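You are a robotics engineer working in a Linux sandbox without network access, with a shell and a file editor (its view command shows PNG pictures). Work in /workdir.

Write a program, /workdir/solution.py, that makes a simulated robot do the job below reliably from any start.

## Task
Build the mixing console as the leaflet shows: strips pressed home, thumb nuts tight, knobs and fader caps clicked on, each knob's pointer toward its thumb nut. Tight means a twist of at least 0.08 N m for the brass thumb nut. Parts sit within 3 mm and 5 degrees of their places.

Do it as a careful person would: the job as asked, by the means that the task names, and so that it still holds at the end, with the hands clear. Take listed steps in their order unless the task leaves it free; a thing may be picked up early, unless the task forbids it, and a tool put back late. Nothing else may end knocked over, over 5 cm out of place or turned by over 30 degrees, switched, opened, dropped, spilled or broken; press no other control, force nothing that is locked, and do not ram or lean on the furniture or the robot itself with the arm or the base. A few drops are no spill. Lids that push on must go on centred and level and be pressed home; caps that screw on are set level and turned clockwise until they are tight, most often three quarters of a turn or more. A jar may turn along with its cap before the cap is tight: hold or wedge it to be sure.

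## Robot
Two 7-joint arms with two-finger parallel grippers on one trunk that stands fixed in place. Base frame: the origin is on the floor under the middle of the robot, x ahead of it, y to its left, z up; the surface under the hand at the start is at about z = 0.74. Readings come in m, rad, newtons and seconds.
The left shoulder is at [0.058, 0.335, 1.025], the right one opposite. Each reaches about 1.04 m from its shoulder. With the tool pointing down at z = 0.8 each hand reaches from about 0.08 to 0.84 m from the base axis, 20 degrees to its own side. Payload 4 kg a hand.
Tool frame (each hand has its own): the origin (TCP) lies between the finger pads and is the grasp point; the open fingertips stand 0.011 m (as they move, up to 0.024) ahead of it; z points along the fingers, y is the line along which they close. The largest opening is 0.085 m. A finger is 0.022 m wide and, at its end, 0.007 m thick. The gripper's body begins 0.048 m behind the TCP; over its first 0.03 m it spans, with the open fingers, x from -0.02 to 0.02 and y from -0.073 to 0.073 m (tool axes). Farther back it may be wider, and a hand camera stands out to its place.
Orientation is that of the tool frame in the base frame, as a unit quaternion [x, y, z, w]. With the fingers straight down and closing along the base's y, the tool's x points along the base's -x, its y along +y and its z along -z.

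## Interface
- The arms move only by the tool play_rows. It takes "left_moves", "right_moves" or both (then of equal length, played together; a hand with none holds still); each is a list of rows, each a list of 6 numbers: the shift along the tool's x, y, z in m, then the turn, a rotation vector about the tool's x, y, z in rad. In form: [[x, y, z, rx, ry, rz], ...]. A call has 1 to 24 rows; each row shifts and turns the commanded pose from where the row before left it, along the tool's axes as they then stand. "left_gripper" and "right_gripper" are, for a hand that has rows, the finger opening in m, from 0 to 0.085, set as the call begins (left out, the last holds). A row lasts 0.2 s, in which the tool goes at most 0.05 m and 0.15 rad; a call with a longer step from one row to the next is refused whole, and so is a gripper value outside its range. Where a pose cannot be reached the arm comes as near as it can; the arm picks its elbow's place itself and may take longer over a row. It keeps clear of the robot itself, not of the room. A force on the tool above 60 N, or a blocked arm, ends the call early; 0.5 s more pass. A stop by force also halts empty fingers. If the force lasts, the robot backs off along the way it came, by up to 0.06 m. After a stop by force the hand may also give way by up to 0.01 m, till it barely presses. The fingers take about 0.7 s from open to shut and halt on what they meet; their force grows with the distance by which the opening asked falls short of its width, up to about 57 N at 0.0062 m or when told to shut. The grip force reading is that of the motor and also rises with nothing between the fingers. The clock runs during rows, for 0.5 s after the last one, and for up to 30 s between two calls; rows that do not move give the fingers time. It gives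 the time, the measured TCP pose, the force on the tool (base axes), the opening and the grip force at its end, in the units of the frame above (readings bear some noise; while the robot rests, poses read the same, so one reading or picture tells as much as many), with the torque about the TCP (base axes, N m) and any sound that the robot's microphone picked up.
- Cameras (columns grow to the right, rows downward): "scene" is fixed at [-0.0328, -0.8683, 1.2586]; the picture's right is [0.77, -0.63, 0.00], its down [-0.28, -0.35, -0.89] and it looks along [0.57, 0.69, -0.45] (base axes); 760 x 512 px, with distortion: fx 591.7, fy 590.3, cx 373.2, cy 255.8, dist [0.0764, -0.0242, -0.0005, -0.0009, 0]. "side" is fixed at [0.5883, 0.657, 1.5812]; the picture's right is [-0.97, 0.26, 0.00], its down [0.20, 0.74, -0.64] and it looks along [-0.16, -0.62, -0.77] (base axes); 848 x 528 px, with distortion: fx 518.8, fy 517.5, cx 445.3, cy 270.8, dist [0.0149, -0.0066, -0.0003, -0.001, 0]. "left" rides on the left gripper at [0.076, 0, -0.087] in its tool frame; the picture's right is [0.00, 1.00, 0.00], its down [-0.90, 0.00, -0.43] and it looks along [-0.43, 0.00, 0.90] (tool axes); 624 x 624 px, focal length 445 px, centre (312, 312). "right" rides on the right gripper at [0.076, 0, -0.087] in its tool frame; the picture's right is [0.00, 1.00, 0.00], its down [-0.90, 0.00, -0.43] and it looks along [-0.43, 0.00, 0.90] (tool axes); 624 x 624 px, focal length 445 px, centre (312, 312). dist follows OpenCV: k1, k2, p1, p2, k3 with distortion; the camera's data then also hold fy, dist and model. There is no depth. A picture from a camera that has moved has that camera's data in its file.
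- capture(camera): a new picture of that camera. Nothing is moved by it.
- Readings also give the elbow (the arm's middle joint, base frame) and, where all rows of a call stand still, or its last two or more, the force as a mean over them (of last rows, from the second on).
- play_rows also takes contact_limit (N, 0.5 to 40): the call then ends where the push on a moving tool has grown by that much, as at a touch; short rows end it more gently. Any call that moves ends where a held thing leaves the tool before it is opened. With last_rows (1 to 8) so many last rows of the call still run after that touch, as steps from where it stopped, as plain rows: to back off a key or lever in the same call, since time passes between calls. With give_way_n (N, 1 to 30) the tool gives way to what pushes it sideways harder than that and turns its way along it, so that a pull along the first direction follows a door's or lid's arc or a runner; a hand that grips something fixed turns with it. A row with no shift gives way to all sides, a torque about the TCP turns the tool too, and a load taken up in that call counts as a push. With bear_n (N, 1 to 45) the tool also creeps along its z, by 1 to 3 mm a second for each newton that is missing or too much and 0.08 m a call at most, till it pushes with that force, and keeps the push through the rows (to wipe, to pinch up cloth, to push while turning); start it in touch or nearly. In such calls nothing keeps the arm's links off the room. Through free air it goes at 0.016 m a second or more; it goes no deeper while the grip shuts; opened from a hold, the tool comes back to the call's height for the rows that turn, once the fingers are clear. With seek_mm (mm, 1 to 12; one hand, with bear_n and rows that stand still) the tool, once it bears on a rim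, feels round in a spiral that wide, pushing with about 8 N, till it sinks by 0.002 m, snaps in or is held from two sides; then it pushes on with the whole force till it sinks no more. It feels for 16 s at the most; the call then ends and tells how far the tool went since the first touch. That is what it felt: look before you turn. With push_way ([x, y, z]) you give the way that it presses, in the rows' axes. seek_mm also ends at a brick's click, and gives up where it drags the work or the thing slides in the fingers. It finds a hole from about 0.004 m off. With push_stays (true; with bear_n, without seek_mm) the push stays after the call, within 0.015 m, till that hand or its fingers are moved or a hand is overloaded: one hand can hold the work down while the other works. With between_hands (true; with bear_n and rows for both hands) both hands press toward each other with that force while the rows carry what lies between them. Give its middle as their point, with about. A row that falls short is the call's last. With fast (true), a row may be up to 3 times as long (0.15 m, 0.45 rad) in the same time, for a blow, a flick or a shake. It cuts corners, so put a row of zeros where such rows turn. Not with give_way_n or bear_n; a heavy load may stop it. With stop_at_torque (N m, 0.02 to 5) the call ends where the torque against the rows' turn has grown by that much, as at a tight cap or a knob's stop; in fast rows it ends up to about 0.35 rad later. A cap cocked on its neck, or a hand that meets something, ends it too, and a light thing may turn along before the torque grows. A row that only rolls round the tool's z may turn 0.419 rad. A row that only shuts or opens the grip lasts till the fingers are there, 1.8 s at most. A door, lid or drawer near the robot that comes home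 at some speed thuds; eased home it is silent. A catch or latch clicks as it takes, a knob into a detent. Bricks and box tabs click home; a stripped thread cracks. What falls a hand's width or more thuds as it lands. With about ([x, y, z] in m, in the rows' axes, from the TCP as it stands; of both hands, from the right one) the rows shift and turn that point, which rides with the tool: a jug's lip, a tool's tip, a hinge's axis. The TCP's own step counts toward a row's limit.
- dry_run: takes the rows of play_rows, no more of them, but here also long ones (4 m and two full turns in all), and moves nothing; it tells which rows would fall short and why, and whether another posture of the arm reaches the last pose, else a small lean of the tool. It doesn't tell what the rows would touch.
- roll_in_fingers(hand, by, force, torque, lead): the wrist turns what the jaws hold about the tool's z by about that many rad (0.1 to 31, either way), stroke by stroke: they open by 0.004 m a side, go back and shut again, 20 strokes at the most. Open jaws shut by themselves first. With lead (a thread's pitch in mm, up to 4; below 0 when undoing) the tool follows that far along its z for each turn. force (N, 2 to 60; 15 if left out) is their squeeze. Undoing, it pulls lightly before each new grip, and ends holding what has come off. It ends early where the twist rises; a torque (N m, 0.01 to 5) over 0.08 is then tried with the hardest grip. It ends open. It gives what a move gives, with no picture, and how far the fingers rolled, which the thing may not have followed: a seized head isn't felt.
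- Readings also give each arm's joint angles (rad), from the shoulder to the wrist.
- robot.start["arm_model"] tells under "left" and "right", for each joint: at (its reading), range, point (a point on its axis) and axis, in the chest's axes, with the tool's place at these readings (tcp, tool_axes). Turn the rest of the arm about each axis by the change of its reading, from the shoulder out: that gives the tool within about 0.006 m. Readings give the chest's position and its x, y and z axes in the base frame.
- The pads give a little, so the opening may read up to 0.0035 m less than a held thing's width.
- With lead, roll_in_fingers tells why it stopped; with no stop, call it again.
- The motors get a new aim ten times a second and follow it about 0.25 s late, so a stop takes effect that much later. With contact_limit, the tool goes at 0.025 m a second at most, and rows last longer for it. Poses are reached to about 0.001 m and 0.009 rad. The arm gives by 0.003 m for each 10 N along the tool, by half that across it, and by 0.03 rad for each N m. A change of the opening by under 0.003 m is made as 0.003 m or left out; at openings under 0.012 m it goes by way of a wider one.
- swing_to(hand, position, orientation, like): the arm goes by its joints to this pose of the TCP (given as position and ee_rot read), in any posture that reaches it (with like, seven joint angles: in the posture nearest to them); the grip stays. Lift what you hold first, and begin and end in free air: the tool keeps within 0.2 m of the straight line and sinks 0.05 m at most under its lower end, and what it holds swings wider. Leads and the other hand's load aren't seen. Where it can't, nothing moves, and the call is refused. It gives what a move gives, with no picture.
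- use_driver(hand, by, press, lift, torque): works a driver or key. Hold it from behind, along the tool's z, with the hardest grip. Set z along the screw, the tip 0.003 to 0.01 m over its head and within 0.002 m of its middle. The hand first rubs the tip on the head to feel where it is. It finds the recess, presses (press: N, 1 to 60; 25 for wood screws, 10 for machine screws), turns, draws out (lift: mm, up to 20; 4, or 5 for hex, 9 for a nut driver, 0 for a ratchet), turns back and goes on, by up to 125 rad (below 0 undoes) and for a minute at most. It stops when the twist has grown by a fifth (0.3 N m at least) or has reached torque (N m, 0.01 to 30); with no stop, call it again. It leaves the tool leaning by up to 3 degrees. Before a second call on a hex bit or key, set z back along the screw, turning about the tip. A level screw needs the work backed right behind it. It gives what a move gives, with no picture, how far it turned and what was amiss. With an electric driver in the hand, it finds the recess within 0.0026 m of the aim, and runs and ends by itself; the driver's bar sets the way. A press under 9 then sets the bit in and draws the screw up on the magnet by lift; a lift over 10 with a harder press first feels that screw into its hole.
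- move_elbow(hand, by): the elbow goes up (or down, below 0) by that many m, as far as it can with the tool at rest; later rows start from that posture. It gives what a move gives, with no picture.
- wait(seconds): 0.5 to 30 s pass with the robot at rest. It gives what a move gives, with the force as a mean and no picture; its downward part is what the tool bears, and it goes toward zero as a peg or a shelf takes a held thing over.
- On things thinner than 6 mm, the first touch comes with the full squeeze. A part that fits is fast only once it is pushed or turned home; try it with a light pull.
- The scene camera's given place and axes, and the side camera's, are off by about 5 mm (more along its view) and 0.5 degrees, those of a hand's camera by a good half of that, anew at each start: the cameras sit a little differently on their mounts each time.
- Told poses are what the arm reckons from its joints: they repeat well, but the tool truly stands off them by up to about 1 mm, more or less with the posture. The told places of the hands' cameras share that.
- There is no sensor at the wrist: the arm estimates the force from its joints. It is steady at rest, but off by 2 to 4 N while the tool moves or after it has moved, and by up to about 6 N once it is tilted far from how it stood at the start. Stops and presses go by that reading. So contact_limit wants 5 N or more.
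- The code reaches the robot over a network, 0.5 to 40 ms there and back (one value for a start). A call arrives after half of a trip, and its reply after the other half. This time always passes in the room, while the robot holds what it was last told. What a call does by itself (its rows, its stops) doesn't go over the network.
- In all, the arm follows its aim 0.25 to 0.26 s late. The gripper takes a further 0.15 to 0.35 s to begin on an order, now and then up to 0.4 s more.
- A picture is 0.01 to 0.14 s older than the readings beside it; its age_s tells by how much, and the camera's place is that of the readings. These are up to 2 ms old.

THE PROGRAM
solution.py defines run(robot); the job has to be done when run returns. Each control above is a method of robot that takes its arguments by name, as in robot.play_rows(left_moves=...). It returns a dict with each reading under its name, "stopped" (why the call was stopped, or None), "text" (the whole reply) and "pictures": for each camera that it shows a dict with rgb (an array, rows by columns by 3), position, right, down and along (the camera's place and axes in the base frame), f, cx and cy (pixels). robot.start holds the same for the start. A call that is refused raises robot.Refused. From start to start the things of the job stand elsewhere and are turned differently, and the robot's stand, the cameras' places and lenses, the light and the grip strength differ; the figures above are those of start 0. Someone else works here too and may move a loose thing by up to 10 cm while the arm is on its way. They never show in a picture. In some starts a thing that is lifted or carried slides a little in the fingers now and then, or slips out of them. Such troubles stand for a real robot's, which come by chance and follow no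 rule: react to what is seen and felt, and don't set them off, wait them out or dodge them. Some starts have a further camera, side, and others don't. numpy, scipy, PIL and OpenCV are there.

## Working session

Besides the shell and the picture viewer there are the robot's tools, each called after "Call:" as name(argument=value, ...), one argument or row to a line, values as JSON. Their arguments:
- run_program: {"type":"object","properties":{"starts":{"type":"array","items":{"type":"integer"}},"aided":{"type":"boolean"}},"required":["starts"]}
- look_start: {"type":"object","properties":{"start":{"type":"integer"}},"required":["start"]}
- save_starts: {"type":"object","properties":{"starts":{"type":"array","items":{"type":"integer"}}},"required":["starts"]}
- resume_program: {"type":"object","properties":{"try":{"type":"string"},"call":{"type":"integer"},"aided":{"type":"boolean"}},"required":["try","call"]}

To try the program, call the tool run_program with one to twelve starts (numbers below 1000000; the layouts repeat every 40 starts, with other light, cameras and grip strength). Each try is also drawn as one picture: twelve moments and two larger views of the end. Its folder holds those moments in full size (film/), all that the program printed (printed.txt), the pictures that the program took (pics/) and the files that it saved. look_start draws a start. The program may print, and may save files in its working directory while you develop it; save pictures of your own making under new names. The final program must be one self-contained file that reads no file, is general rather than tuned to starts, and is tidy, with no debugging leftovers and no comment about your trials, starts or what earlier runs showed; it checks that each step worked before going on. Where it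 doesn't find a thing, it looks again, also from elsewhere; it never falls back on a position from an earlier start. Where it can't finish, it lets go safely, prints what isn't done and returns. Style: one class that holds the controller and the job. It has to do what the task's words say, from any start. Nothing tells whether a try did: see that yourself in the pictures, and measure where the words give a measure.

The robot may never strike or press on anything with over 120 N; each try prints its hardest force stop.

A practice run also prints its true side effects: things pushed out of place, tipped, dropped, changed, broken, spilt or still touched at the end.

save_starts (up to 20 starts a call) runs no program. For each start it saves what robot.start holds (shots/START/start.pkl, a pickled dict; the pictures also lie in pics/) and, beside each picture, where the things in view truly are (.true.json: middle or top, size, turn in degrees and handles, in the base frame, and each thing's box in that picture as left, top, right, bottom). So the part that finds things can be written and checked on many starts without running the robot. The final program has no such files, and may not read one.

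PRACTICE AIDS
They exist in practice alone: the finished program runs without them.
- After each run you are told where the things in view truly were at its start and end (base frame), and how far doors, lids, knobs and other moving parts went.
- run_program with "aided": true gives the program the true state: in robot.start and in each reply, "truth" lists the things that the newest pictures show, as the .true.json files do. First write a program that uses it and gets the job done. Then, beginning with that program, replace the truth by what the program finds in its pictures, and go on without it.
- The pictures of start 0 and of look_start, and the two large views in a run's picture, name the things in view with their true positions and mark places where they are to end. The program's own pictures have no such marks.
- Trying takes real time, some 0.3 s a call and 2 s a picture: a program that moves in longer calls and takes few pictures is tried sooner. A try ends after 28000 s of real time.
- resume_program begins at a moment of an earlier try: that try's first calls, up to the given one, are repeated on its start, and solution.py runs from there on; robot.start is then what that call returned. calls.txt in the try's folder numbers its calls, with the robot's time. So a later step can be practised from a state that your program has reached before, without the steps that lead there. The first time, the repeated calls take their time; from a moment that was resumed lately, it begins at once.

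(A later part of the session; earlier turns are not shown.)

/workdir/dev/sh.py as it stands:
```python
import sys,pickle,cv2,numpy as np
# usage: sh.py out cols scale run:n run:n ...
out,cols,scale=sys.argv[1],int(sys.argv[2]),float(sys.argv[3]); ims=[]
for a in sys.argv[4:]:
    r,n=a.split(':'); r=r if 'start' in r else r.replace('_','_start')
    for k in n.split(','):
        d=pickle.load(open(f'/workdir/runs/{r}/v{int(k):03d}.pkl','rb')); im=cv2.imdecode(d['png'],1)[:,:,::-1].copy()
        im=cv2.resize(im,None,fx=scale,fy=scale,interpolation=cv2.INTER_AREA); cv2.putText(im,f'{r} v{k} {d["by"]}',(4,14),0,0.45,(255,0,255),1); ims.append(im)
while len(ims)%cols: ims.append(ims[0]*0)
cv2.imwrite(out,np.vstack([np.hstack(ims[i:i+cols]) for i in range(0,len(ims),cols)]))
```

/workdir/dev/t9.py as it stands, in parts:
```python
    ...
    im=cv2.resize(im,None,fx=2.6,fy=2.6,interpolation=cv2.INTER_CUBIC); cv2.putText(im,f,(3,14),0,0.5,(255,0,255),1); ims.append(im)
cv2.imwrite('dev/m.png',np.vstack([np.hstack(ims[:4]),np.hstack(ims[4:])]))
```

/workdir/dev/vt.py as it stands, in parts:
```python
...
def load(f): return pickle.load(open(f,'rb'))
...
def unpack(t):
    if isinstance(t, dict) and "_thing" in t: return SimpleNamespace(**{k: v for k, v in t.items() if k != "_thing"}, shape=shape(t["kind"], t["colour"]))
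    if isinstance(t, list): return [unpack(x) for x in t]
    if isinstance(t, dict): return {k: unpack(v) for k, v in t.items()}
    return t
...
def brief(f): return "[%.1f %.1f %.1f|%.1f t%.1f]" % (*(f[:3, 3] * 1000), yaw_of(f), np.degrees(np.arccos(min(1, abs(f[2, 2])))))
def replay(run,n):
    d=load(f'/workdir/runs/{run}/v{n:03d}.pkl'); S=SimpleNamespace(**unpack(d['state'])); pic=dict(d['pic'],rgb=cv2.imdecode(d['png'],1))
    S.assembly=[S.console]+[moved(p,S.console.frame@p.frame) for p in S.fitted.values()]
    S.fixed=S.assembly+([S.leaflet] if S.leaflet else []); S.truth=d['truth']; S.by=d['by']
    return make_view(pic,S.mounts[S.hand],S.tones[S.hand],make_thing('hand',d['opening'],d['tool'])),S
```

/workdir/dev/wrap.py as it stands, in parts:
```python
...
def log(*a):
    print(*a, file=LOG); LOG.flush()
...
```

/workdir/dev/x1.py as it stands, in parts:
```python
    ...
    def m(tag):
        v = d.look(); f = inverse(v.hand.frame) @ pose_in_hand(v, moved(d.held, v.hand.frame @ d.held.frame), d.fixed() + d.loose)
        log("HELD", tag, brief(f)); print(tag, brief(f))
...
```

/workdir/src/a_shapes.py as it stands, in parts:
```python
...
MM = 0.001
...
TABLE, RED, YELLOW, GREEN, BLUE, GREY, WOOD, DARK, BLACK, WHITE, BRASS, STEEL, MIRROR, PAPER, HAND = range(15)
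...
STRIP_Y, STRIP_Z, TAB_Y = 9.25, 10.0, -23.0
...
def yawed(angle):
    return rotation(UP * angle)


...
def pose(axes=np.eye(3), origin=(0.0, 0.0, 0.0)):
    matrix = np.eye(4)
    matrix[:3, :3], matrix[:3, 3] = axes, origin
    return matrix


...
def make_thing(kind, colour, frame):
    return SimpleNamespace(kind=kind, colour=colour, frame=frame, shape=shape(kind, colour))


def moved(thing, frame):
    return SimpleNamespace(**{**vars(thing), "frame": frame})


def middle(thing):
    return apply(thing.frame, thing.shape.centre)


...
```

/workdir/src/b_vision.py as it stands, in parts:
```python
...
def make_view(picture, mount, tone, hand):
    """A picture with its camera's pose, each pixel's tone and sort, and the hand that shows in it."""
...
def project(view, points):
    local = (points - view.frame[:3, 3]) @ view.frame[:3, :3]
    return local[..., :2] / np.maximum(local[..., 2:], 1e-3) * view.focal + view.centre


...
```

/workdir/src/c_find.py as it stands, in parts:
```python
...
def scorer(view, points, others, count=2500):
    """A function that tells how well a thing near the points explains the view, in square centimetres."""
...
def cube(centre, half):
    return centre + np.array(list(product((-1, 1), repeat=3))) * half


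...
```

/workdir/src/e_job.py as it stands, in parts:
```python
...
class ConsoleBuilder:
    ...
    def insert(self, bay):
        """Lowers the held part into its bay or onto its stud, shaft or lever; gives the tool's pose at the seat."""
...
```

Call:
run_program(
  starts=[1,2,3,4],
  aided=true,
)

```text
start 1: the program ran to its end; ended at 575 s after 378 calls; force stops 0; side effects: mix nut1 on the floor; picture: runs/016_start1/film.png
truly, at the start (base frame, m): console frame middle [0.607, -0.031, 0.772], turned -1.0 degrees; red channel strip middle [0.633, -0.235, 0.772], turned -91.0 degrees; yellow channel strip middle [0.689, 0.117, 0.772], turned -87.0 degrees; green channel strip middle [0.61, 0.23, 0.76], turned -86.0 degrees; blue channel strip middle [0.479, -0.349, 0.76], turned 108.0 degrees; brass thumb nut middle [0.841, -0.262, 0.747], turned -128.0 degrees; brass thumb nut middle [0.638, -0.353, 0.747], turned -69.0 degrees; brass thumb nut middle [0.702, 0.367, 0.747], turned -139.0 degrees; brass thumb nut middle [0.77, 0.234, 0.747], turned -174.0 degrees; large red knob middle [0.811, 0.434, 0.749], turned -153.0 degrees; large yellow knob middle [0.693, -0.178, 0.749], turned -151.0 degrees; large green knob middle [0.853, -0.392, 0.749], turned 15.0 degrees; large blue knob middle [0.553, 0.125, 0.749], turned 4.0 degrees; small red knob middle [0.38, 0.13, 0.749], turned -19.0 degrees; small yellow knob middle [0.763, -0.224, 0.749], turned 1.0 degrees; small green knob middle [0.698, -0.292, 0.749], turned 85.0 degrees
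truly, at the end (base frame, m): console frame middle [0.607, -0.031, 0.772], turned -1.0 degrees; red channel strip middle [0.518, -0.021, 0.783], turned -1.0 degrees; yellow channel strip middle [0.56, -0.022, 0.783], turned -1.0 degrees; green channel strip middle [0.602, -0.022, 0.783], turned -1.0 degrees; blue channel strip middle [0.644, -0.023, 0.783], turned -1.0 degrees; brass thumb nut middle [0.841, -0.262, 0.747], turned -128.0 degrees; brass thumb nut middle [-0.056, -0.311, 0.007], turned 23.0 degrees; brass thumb nut middle [0.48, 0.42, 0.75], turned 141.0 degrees; brass thumb nut middle [0.77, 0.234, 0.747], turned -174.0 degrees; large red knob middle [0.811, 0.434, 0.749], turned -153.0 degrees; large yellow knob middle [0.588, -0.002, 0.804], turned -121.0 degrees; large green knob middle [0.853, -0.392, 0.749], turned 15.0 degrees; large blue knob middle [0.626, -0.189, 0.749], turned 37.0 degrees; small red knob middle [0.715, -0.02, 0.804], turned -59.0 degrees; small yellow knob middle [0.719, -0.173, 0.749], turned 4.0 degrees; small green knob middle [0.707, -0.362, 0.749], turned 53.0 degrees
survey 20 t 47.7 real 87
lifted [-1.2 0.7 28.5|-89.8 t0.0]
high [-1.2 0.4 28.5|-89.9 t0.0]
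over 60 [-1.4 -0.0 28.5|-90.0 t0.0]
over 0.030 [-1.3 0.6 28.5|-89.8 t0.0]
over 0.020 [-1.2 0.5 28.5|-89.9 t0.0]
over 0.015 [-1.2 0.5 28.5|-89.9 t0.0]
up again [-1.2 0.6 28.5|-89.8 t0.0]
t 574.5 real 583 calls 377

start 2: the program ran to its end; ended at 604 s after 384 calls; force stops 0; side effects: mix yellow large on the floor; picture: runs/016_start2/film.png
truly, at the start (base frame, m): console frame middle [0.51, -0.039, 0.772], turned -97.0 degrees; red channel strip middle [0.698, -0.373, 0.76], turned 28.0 degrees; yellow channel strip middle [0.562, 0.143, 0.772], turned -93.0 degrees; green channel strip middle [0.646, 0.215, 0.772], turned -92.0 degrees; blue channel strip middle [0.567, -0.217, 0.772], turned -92.0 degrees; brass thumb nut middle [0.584, -0.357, 0.747], turned -64.0 degrees; brass thumb nut middle [0.352, -0.14, 0.747], turned 180.0 degrees; brass thumb nut middle [0.37, 0.265, 0.747], turned 120.0 degrees; brass thumb nut middle [0.71, 0.292, 0.747], turned -107.0 degrees; large red knob middle [0.498, 0.214, 0.749], turned -119.0 degrees; large yellow knob middle [0.701, -0.207, 0.749], turned 23.0 degrees; large green knob middle [0.516, -0.537, 0.749], turned -180.0 degrees; large blue knob middle [0.683, 0.046, 0.749], turned -29.0 degrees; small red knob middle [0.58, 0.313, 0.749], turned -147.0 degrees; small yellow knob middle [0.368, -0.426, 0.749], turned 28.0 degrees; small green knob middle [0.448, -0.505, 0.749], turned 67.0 degrees
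truly, at the end (base frame, m): console frame middle [0.51, -0.039, 0.772], turned -97.0 degrees; red channel strip middle [0.53, 0.049, 0.783], turned -98.0 degrees; yellow channel strip middle [0.485, 0.168, 0.772], turned -93.0 degrees; green channel strip middle [0.519, -0.034, 0.783], turned -97.0 degrees; blue channel strip middle [0.513, -0.076, 0.783], turned -97.0 degrees; brass thumb nut middle [0.584, -0.357, 0.747], turned -64.0 degrees; brass thumb nut middle [0.562, -0.098, 0.801], turned 150.0 degrees; brass thumb nut middle [0.422, 0.31, 0.747], turned 47.0 degrees; brass thumb nut middle [0.71, 0.292, 0.747], turned -107.0 degrees; large red knob middle [0.498, 0.214, 0.749], turned -119.0 degrees; large yellow knob middle [-0.302, -0.339, 0.01], turned 52.0 degrees; large green knob middle [0.512, -0.3, 0.75], turned -108.0 degrees; large blue knob middle [0.461, 0.433, 0.749], turned -172.0 degrees; small red knob middle [0.517, 0.326, 0.748], turned -61.0 degrees; small yellow knob middle [0.56, -0.367, 0.748], turned 165.0 degrees; small green knob middle [0.376, -0.359, 0.748], turned 114.0 degrees
survey 20 t 112.2 real 139
lifted [-0.1 0.4 27.8|90.1 t0.0]
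high [-0.2 0.3 27.8|90.1 t0.0]
over 60 [-0.8 0.2 27.8|90.1 t0.0]
over 0.030 [-0.3 0.3 27.8|90.1 t0.0]
over 0.020 [-0.5 0.2 27.8|90.0 t0.0]
over 0.015 [-0.3 0.1 27.8|90.0 t0.0]
up again [-0.4 0.5 27.8|90.1 t0.0]
t 604.3 real 589 calls 383

start 3: the program ran to its end; ended at 618 s after 397 calls; force stops 0; side effects: mix red large on the floor; mix yellow fader on the floor; mix blue fader on the floor; picture: runs/016_start3/film.png
truly, at the start (base frame, m): console frame middle [0.516, 0.023, 0.772], turned -177.0 degrees; red channel strip middle [0.573, -0.324, 0.76], turned 70.0 degrees; yellow channel strip middle [0.688, 0.18, 0.772], turned -90.0 degrees; green channel strip middle [0.613, 0.289, 0.76], turned 73.0 degrees; blue channel strip middle [0.626, -0.16, 0.772], turned -88.0 degrees; brass thumb nut middle [0.712, -0.328, 0.747], turned -61.0 degrees; brass thumb nut middle [0.475, -0.522, 0.747], turned 62.0 degrees; brass thumb nut middle [0.599, 0.413, 0.747], turned 106.0 degrees; brass thumb nut middle [0.413, 0.368, 0.747], turned 61.0 degrees; large red knob middle [0.628, 0.468, 0.749], turned 163.0 degrees; large yellow knob middle [0.475, -0.446, 0.749], turned -84.0 degrees; large green knob middle [0.422, -0.237, 0.749], turned 11.0 degrees; large blue knob middle [0.681, 0.386, 0.749], turned 136.0 degrees; small red knob middle [0.448, 0.297, 0.749], turned -177.0 degrees; small yellow knob middle [0.586, -0.419, 0.749], turned 165.0 degrees; small green knob middle [0.557, -0.228, 0.749], turned -177.0 degrees
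truly, at the end (base frame, m): console frame middle [0.516, 0.023, 0.772], turned -177.0 degrees; red channel strip middle [0.607, 0.02, 0.783], turned -176.0 degrees; yellow channel strip middle [0.565, 0.018, 0.783], turned -176.0 degrees; green channel strip middle [0.523, 0.015, 0.783], turned -176.0 degrees; blue channel strip middle [0.481, 0.012, 0.783], turned -176.0 degrees; brass thumb nut middle [0.712, -0.328, 0.747], turned -61.0 degrees; brass thumb nut middle [0.475, -0.522, 0.747], turned 62.0 degrees; brass thumb nut middle [0.499, 0.08, 0.801], turned 80.0 degrees; brass thumb nut middle [0.424, 0.047, 0.801], turned 57.0 degrees; large red knob middle [0.681, -0.439, 0.009], turned 6.0 degrees; large yellow knob middle [0.488, -0.357, 0.749], turned -132.0 degrees; large green knob middle [0.585, -0.049, 0.802], turned -38.0 degrees; large blue knob middle [0.532, 0.37, 0.75], turned 111.0 degrees; small red knob middle [0.481, 0.292, 0.749], turned -88.0 degrees; small yellow knob middle [0.452, -0.472, 0.748], turned -114.0 degrees; small green knob middle [0.555, -0.141, 0.749], turned -178.0 degrees
survey 20 t 54.9 real 83
lifted [-0.4 -0.1 28.3|89.9 t0.0]
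high [-0.7 -0.5 28.3|89.9 t0.0]
over 60 [-0.5 0.3 28.3|90.1 t0.0]
over 0.030 [-0.3 0.1 28.3|90.0 t0.0]
over 0.020 [-0.6 0.5 28.3|90.1 t0.0]
over 0.015 [-0.8 0.3 28.3|90.1 t0.0]
up again [-0.9 0.5 28.3|90.1 t0.0]
t 618.1 real 593 calls 396

start 4: the program ran to its end; ended at 563 s after 443 calls; force stops 1, the hardest at 60 N; side effects: none; picture: runs/016_start4/film.png
truly, at the start (base frame, m): console frame middle [0.476, 0.008, 0.772], turned -13.0 degrees; red channel strip middle [0.692, -0.45, 0.76], turned -90.0 degrees; yellow channel strip middle [0.593, 0.179, 0.772], turned -89.0 degrees; green channel strip middle [0.574, 0.328, 0.76], turned -111.0 degrees; blue channel strip middle [0.573, -0.162, 0.772], turned -89.0 degrees; brass thumb nut middle [0.498, -0.456, 0.747], turned 105.0 degrees; brass thumb nut middle [0.414, -0.28, 0.747], turned -139.0 degrees; brass thumb nut middle [0.573, 0.519, 0.747], turned 135.0 degrees; brass thumb nut middle [0.375, 0.2, 0.747], turned -51.0 degrees; large red knob middle [0.324, 0.169, 0.749], turned -34.0 degrees; large yellow knob middle [0.563, -0.264, 0.749], turned 137.0 degrees; large green knob middle [0.486, -0.341, 0.749], turned 69.0 degrees; large blue knob middle [0.614, 0.459, 0.749], turned 101.0 degrees; small red knob middle [0.479, 0.498, 0.749], turned 172.0 degrees; small yellow knob middle [0.651, -0.278, 0.749], turned 179.0 degrees; small green knob middle [0.498, -0.29, 0.749], turned 136.0 degrees
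truly, at the end (base frame, m): 
survey 20 t 46.8 real 80
lifted [-0.1 0.8 28.6|-89.8 t0.0]
high [0.0 0.9 28.6|-89.7 t0.0]
over 60 [0.3 0.5 28.6|-89.9 t0.0]
over 0.030 [-0.6 0.9 28.6|-89.8 t0.0]
over 0.020 [-1.5 0.1 28.6|-90.0 t0.0]
over 0.015 [-1.8 0.1 28.6|-90.0 t0.0]
up again [-1.6 0.1 28.6|-90.0 t0.0]
t 563.1 real 623 calls 442
```

```bash
cd /workdir; grep -B2 HELD runs/016_start4/log.txt | grep -o "v[0-9][0-9][0-9]" | tr '\n' ' '; for s in 1 2 3 4; do echo "## $s"; grep -nE "^!!|Traceback|stopped.*(above|blocked|overl)|out of reach|held thing" runs/016_start$s/log.txt | cut -c1-230 | head; done; python3 - <<'E'
import sys,re; sys.path.insert(0,'dev')
from vt import *
L=open('runs/016_start4/log.txt').read()
ns=[int(x) for x in re.findall(r'PIC v(\d+) m\n',L)]
ims=[]
for n in ns:
    v,S=replay('016_start4',n)
    im=cv2.resize(v.rgb[300:460,242:382,::-1].astype(np.uint8),None,fx=2,fy=2,interpolation=cv2.INTER_CUBIC)
    for y in range(0,320,40): cv2.line(im,(0,y),(280,y),(255,0,255),1)
    ims.append(im)
cv2.imwrite('dev/m.png',np.hstack(ims))
E
```

```text
v052 v053 v054 v055 v056 v057 v058 ## 1
394:!! the fingers did not close on the small knob
## 2
118:!!  RuntimeError('the fingers did not close on the strip')
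## 3
268:!! the fingers did not close on the small knob
## 4
275:!!  RuntimeError('the strip does not go on')
340:   c245 t277 l n12  [526.6 162.2 906.6|-136.1 t0.3] w0.0 [-0.6  1.3  0.8] q0.5,0.6,0.2 r-0.99/-1.12 ['stopped in row 7 (left hand): the held thing left the tool; the commanded pose is now the measured one']
341:!!  RuntimeError('the strip has slipped out of the fingers')
```

View /workdir/dev/m.png

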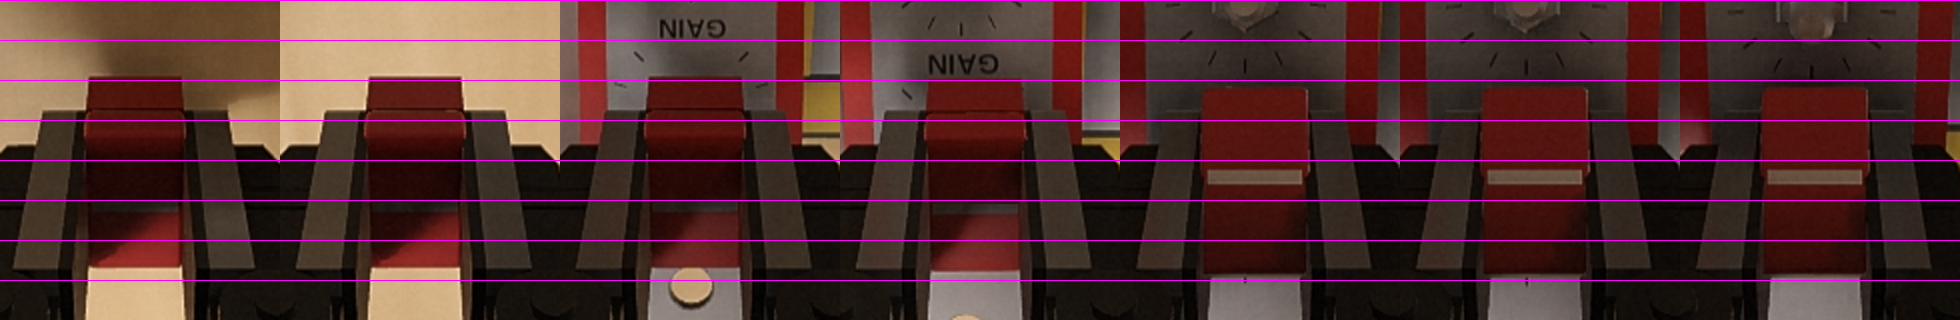

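```bash
cd /workdir; python3 - <<'E'
import sys,re; sys.path.insert(0,'dev')
from vt import *
tiles=[]
for s in (1,2,3):
    L=open(f'runs/016_start{s}/log.txt').read()
    for blk in L.split('SPOT')[1:]:
        spot=np.array([float(x) for x in re.findall(r'-?\d+\.?\d*',blk.split('\n')[0])])/1000
        row=[]
        for n in re.findall(r'PIC v(\d+)',blk):
            v,S=replay(f'016_start{s}',int(n)); px=project(v,spot).astype(int)
            im=cv2.resize(v.rgb[px[1]-45:px[1]+45,px[0]-45:px[0]+45,::-1].astype(np.uint8),(180,180),interpolation=cv2.INTER_CUBIC)
            cv2.putText(im,f'{s}:{n}',(2,12),0,0.4,(255,0,255),1); row.append(im)
        while len(row)<3: row.append(np.zeros((180,180,3),np.uint8))
        tiles.append(np.hstack(row))
while len(tiles)%3: tiles.append(tiles[0]*0)
cv2.imwrite('dev/m.png',np.vstack([np.hstack(tiles[i:i+3]) for i in range(0,len(tiles),3)]))
E
```

```text
(no output)
```

View /workdir/dev/m.png

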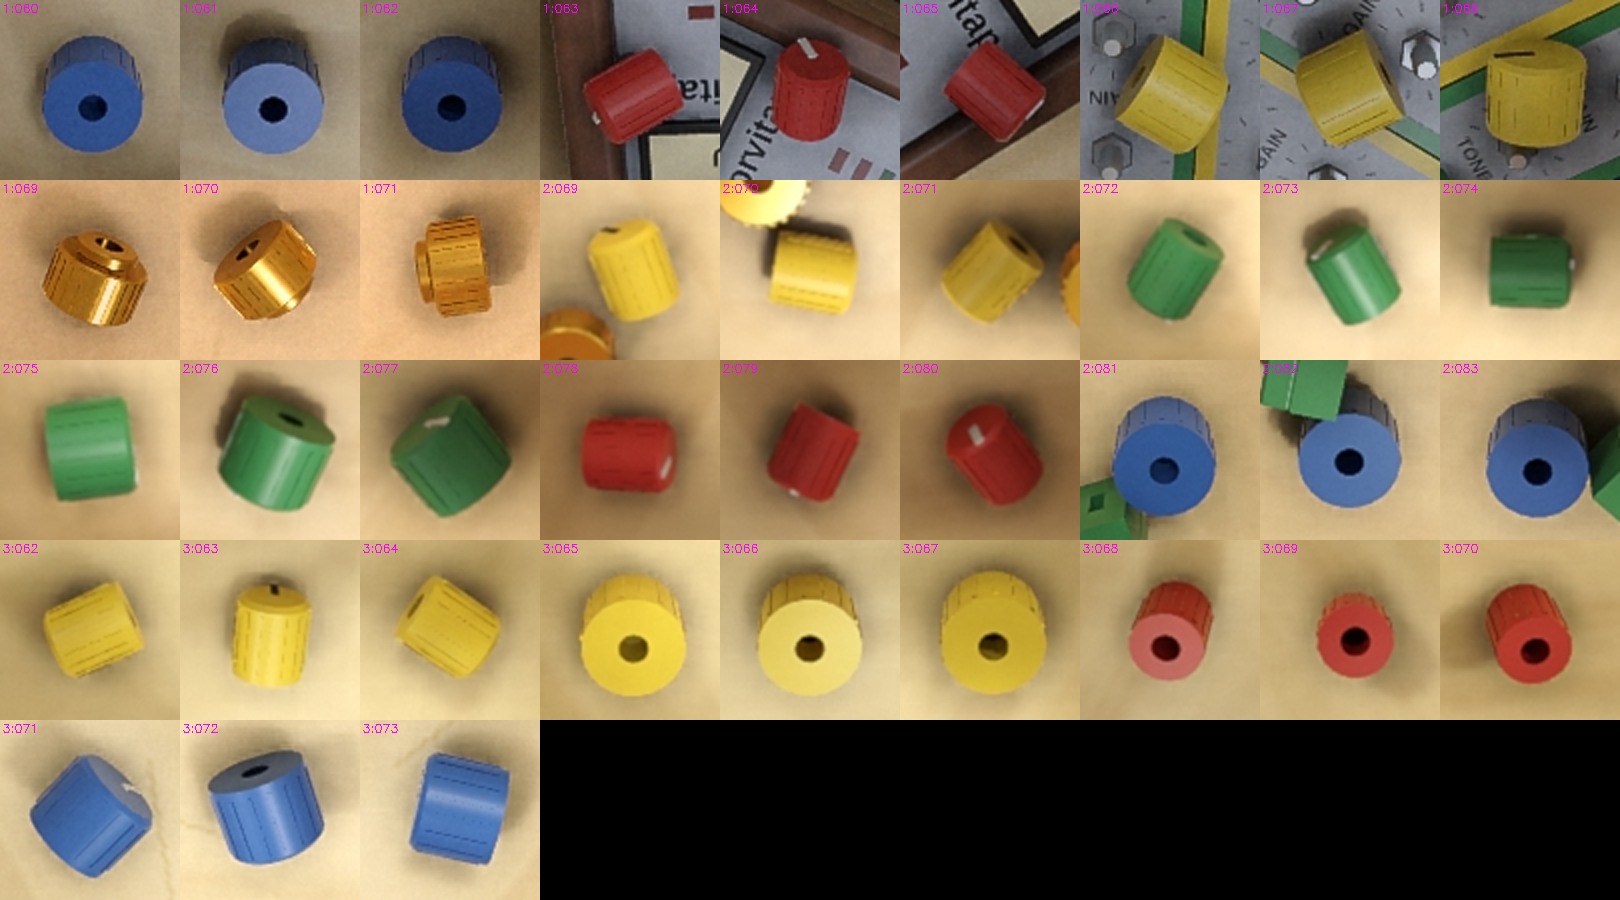

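```bash
cd /workdir; for s in 1 2 3; do sed -n '/DATASET/,/SPOT/p' runs/016_start$s/log.txt | grep -o "v[0-9][0-9][0-9]" | tr '\n' ' '; echo; grep DROP runs/016_start$s/log.txt | cut -c6-22 | tr '\n' ';'; echo; done; python3 dev/sh.py dev/m.png 3 0.9 016_1:58 016_2:67,81 016_3:59,60,61
```

```text
v051 v052 v053 v054 v055 v056 v057 v058 v059 
cap 4 [0.5 0.5 0.;nut None [0.5 0.4;large knob 2 [ 0.;nut None [ 0.5 -0;small knob 4 [ 0.;small knob 1 [ 0.;cap 2 [0.5 0.4 0.;small knob 3 [ 0.;large knob 4 [ 0.;
v060 v061 v062 v063 v064 v065 v066 v067 v068 
cap 3 [0.6 0.5 0.;large knob 3 [ 0.;cap 4 [0.4 0.  0.;nut None [0.4 0.3;large knob 4 [0.5;nut None [ 0.6 -0;large knob 2 [ 0.;small knob 1 [0.6;small knob 4 [ 0.;small knob 2 [ 0.;small knob 3 [ 0.;
v053 v054 v055 v056 v057 v058 v059 v060 v061 
cap 4 [0.4 0.3 0.;cap 2 [ 0.5 -0.4 ;nut None [0.4 0.1;large knob 4 [0.6;large knob 1 [0.6;nut None [0.5 0.1;small knob 2 [ 0.;small knob 4 [ 0.;large knob 3 [ 0.;small knob 1 [0.4;large knob 2 [ 0.;
```

View /workdir/dev/m.png

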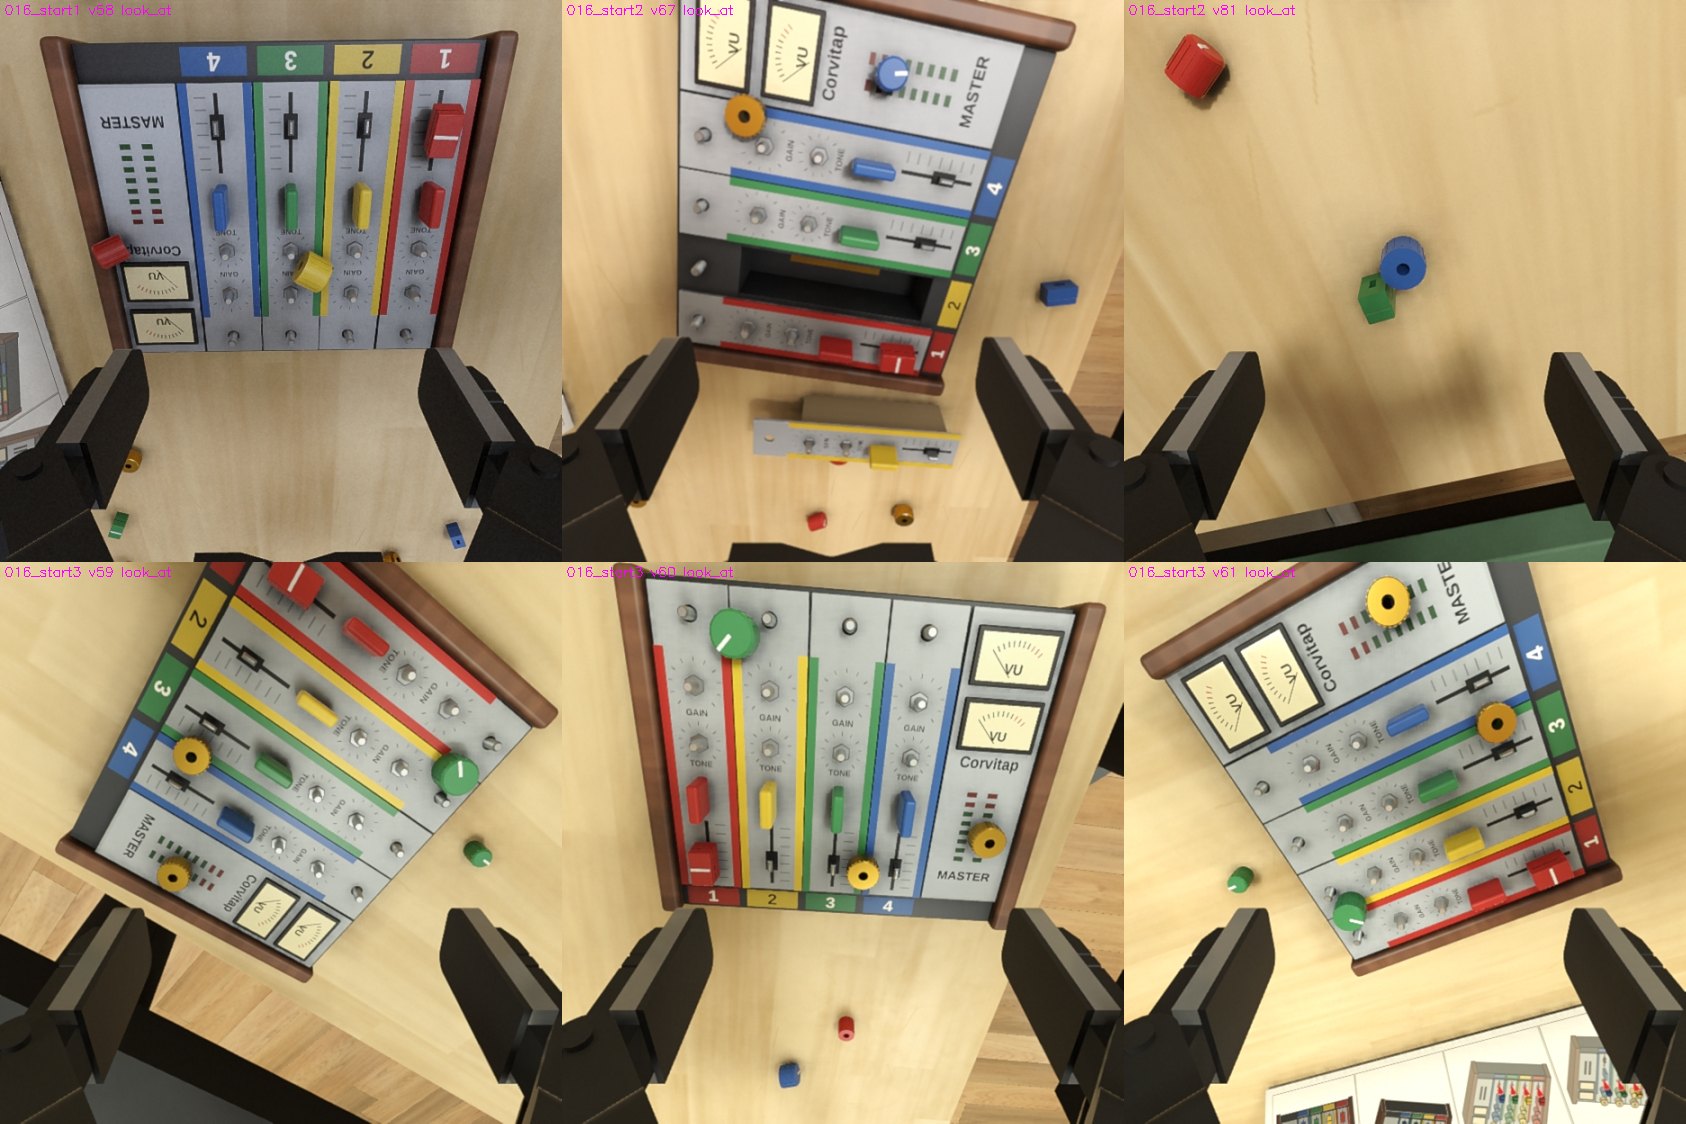

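```bash
cd /workdir; cat dev/t7.py | head -40; python3 - <<'E'
import sys,re; sys.path.insert(0,'dev')
from vt import *
for run,c in (('014_start8',YELLOW),('016_start4',RED)):
    m=SimpleNamespace(**unpack(load(f'runs/{run}/map.pkl')))
    st=[p for p in m.loose if p.kind=='strip' and p.colour==c][0]
    rev=moved(st,st.frame@pose(yawed(np.pi),(0,2*TAB_Y*MM,0)))
    print(run,brief(st.frame),brief(rev.frame))
    for n in range(1,15):
        d=load(f'runs/{run}/v{n:03d}.pkl'); h=d['state']['hand']; pic=dict(d['pic'],rgb=cv2.imdecode(d['png'],1))
        v=make_view(pic,m.mounts[h],m.tones[h],make_thing('hand',d['opening'],d['tool']))
        sc=scorer(v,cube(middle(st),[0.14,0.14,0.035]),[m.console,m.leaflet])
        if sc(st) or sc(rev): print('  ',n,'%.1f %.1f'%(sc(st),sc(rev)))
m=SimpleNamespace(**unpack(load(f'runs/014_start7/map.pkl')))
print([(p.kind,p.colour,brief(p.frame),round(p.doubt,2)) for p in m.loose if p.kind!='strip'])
E
```

```text
exec(open('/workdir/dev/vt.py').read())
for s in map(int,sys.argv[1:]):
    P=survey_pics(s); V=[]; T=truth(s)
    for h in HANDS:
        tone=table_tone(P[h]); V+=[view_of(p,tone) for p in P[h]]
    K=[make_thing(*k) for k in load(f'dev/known{s}.pkl')]
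    t0=time.time(); B=[b for v in V for b in part_blobs(v,K)]
    groups=[]
    for b in B:
        for g in groups:
            if g[0].colour==b.colour and np.linalg.norm(g[0].place-b.place)<0.016: g.append(b); break
        else: groups.append([b])
    print('start',s,len(B),len(groups)); got=[]; worst=0; Y=[]
    for g in groups:
        G=[part_guesses(b.view,b.colour,b.centre,K) for b in g]
        sc={k:np.mean([x[k][0] for x in G]) for k in G[0]}; k=min(sc,key=sc.get)
        t=min(T,key=lambda t:np.linalg.norm(t['centre']-g[0].place)); name=t['name'] if np.linalg.norm(t['centre']-g[0].place)<0.015 else '-'
        yaws=[int((np.degrees(np.arctan2(x[k][1].frame[1,0],x[k][1].frame[0,0]))-(t['yaw'] if name!='-' else 0)+180)%360-180) for x in G]
        v=np.sort(list(sc.values())); got.append((k,g[0].colour))
        wrong=[min(x,key=lambda k:x[k][0])!=k for x in G]
        if 'knob' in name: Y+=yaws
        if v[0]>0.2 or v[1]-v[0]<0.05 or (name!='-' and not all(w in name for w in k.split())) or any(wrong) or ('knob' in name and max(map(abs,yaws))>15):
            print('  ',COLOURS[g[0].colour][:3],g[0].place[:2].round(2),k,'|',name,'|',np.round(list(sc.values()),2),yaws,sum(wrong))
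    print('  %.1fs'%(time.time()-t0),len(set(got)),'yaw err med',np.median(np.abs(Y)))
014_start8 [424.6 306.5 756.4|-2.9 t84.0] [422.3 260.6 756.4|177.1 t84.0]
   1 0.0 -1.1
   5 74.6 84.3
   6 73.0 85.5
   9 0.0 -4.1
   10 36.3 38.6
   13 0.0 2.0
   14 76.5 84.7
016_start4 [647.6 -483.0 756.4|90.3 t84.0] [693.6 -482.8 756.4|-89.7 t84.0]
   1 28.4 61.2
   2 97.1 98.6
   3 66.2 91.2
   4 52.4 66.0
[('cap', 2, '[423.5 394.3 740.0|65.7 t0.0]', np.float64(0.26)), ('cap', 4, '[339.3 366.6 740.0|34.3 t0.0]', np.float64(0.26)), ('large knob', 1, '[278.1 424.6 740.0|-6.0 t0.0]', np.float64(0.31)), ('small knob', 1, '[547.3 531.3 740.0|-87.0 t0.0]', np.float64(0.33)), ('nut', None, '[575.9 568.3 740.0|-0.0 t0.0]', np.float64(0.31)), ('nut', None, '[579.1 457.5 740.0|-0.0 t0.0]', np.float64(0.28)), ('cap', 3, '[627.7 293.1 740.0|141.4 t0.0]', np.float64(0.5)), ('large knob', 4, '[321.2 201.5 740.0|6.0 t0.0]', np.float64(0.29)), ('cap', 3, '[641.9 141.9 740.0|4.3 t0.0]', np.float64(0.24)), ('nut', None, '[516.7 -321.2 740.0|-0.0 t0.0]', np.float64(0.31)), ('nut', None, '[476.6 -257.0 740.0|-0.0 t0.0]', np.float64(0.27)), ('small knob', 2, '[588.3 -329.5 740.0|-162.0 t0.0]', np.float64(0.33)), ('large knob', 2, '[640.6 -314.5 740.0|-81.0 t0.0]', np.float64(0.28)), ('cap', 1, '[503.0 -429.2 740.0|16.4 t0.0]', np.float64(0.32)), ('small knob', 4, '[464.2 -449.5 740.0|156.0 t0.0]', np.float64(0.32)), ('small knob', 3, '[628.9 -82.5 740.0|-93.0 t0.0]', np.float64(0.27)), ('large knob', 3, '[330.4 -33.8 740.0|180.0 t0.0]', np.float64(0.25))]
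```

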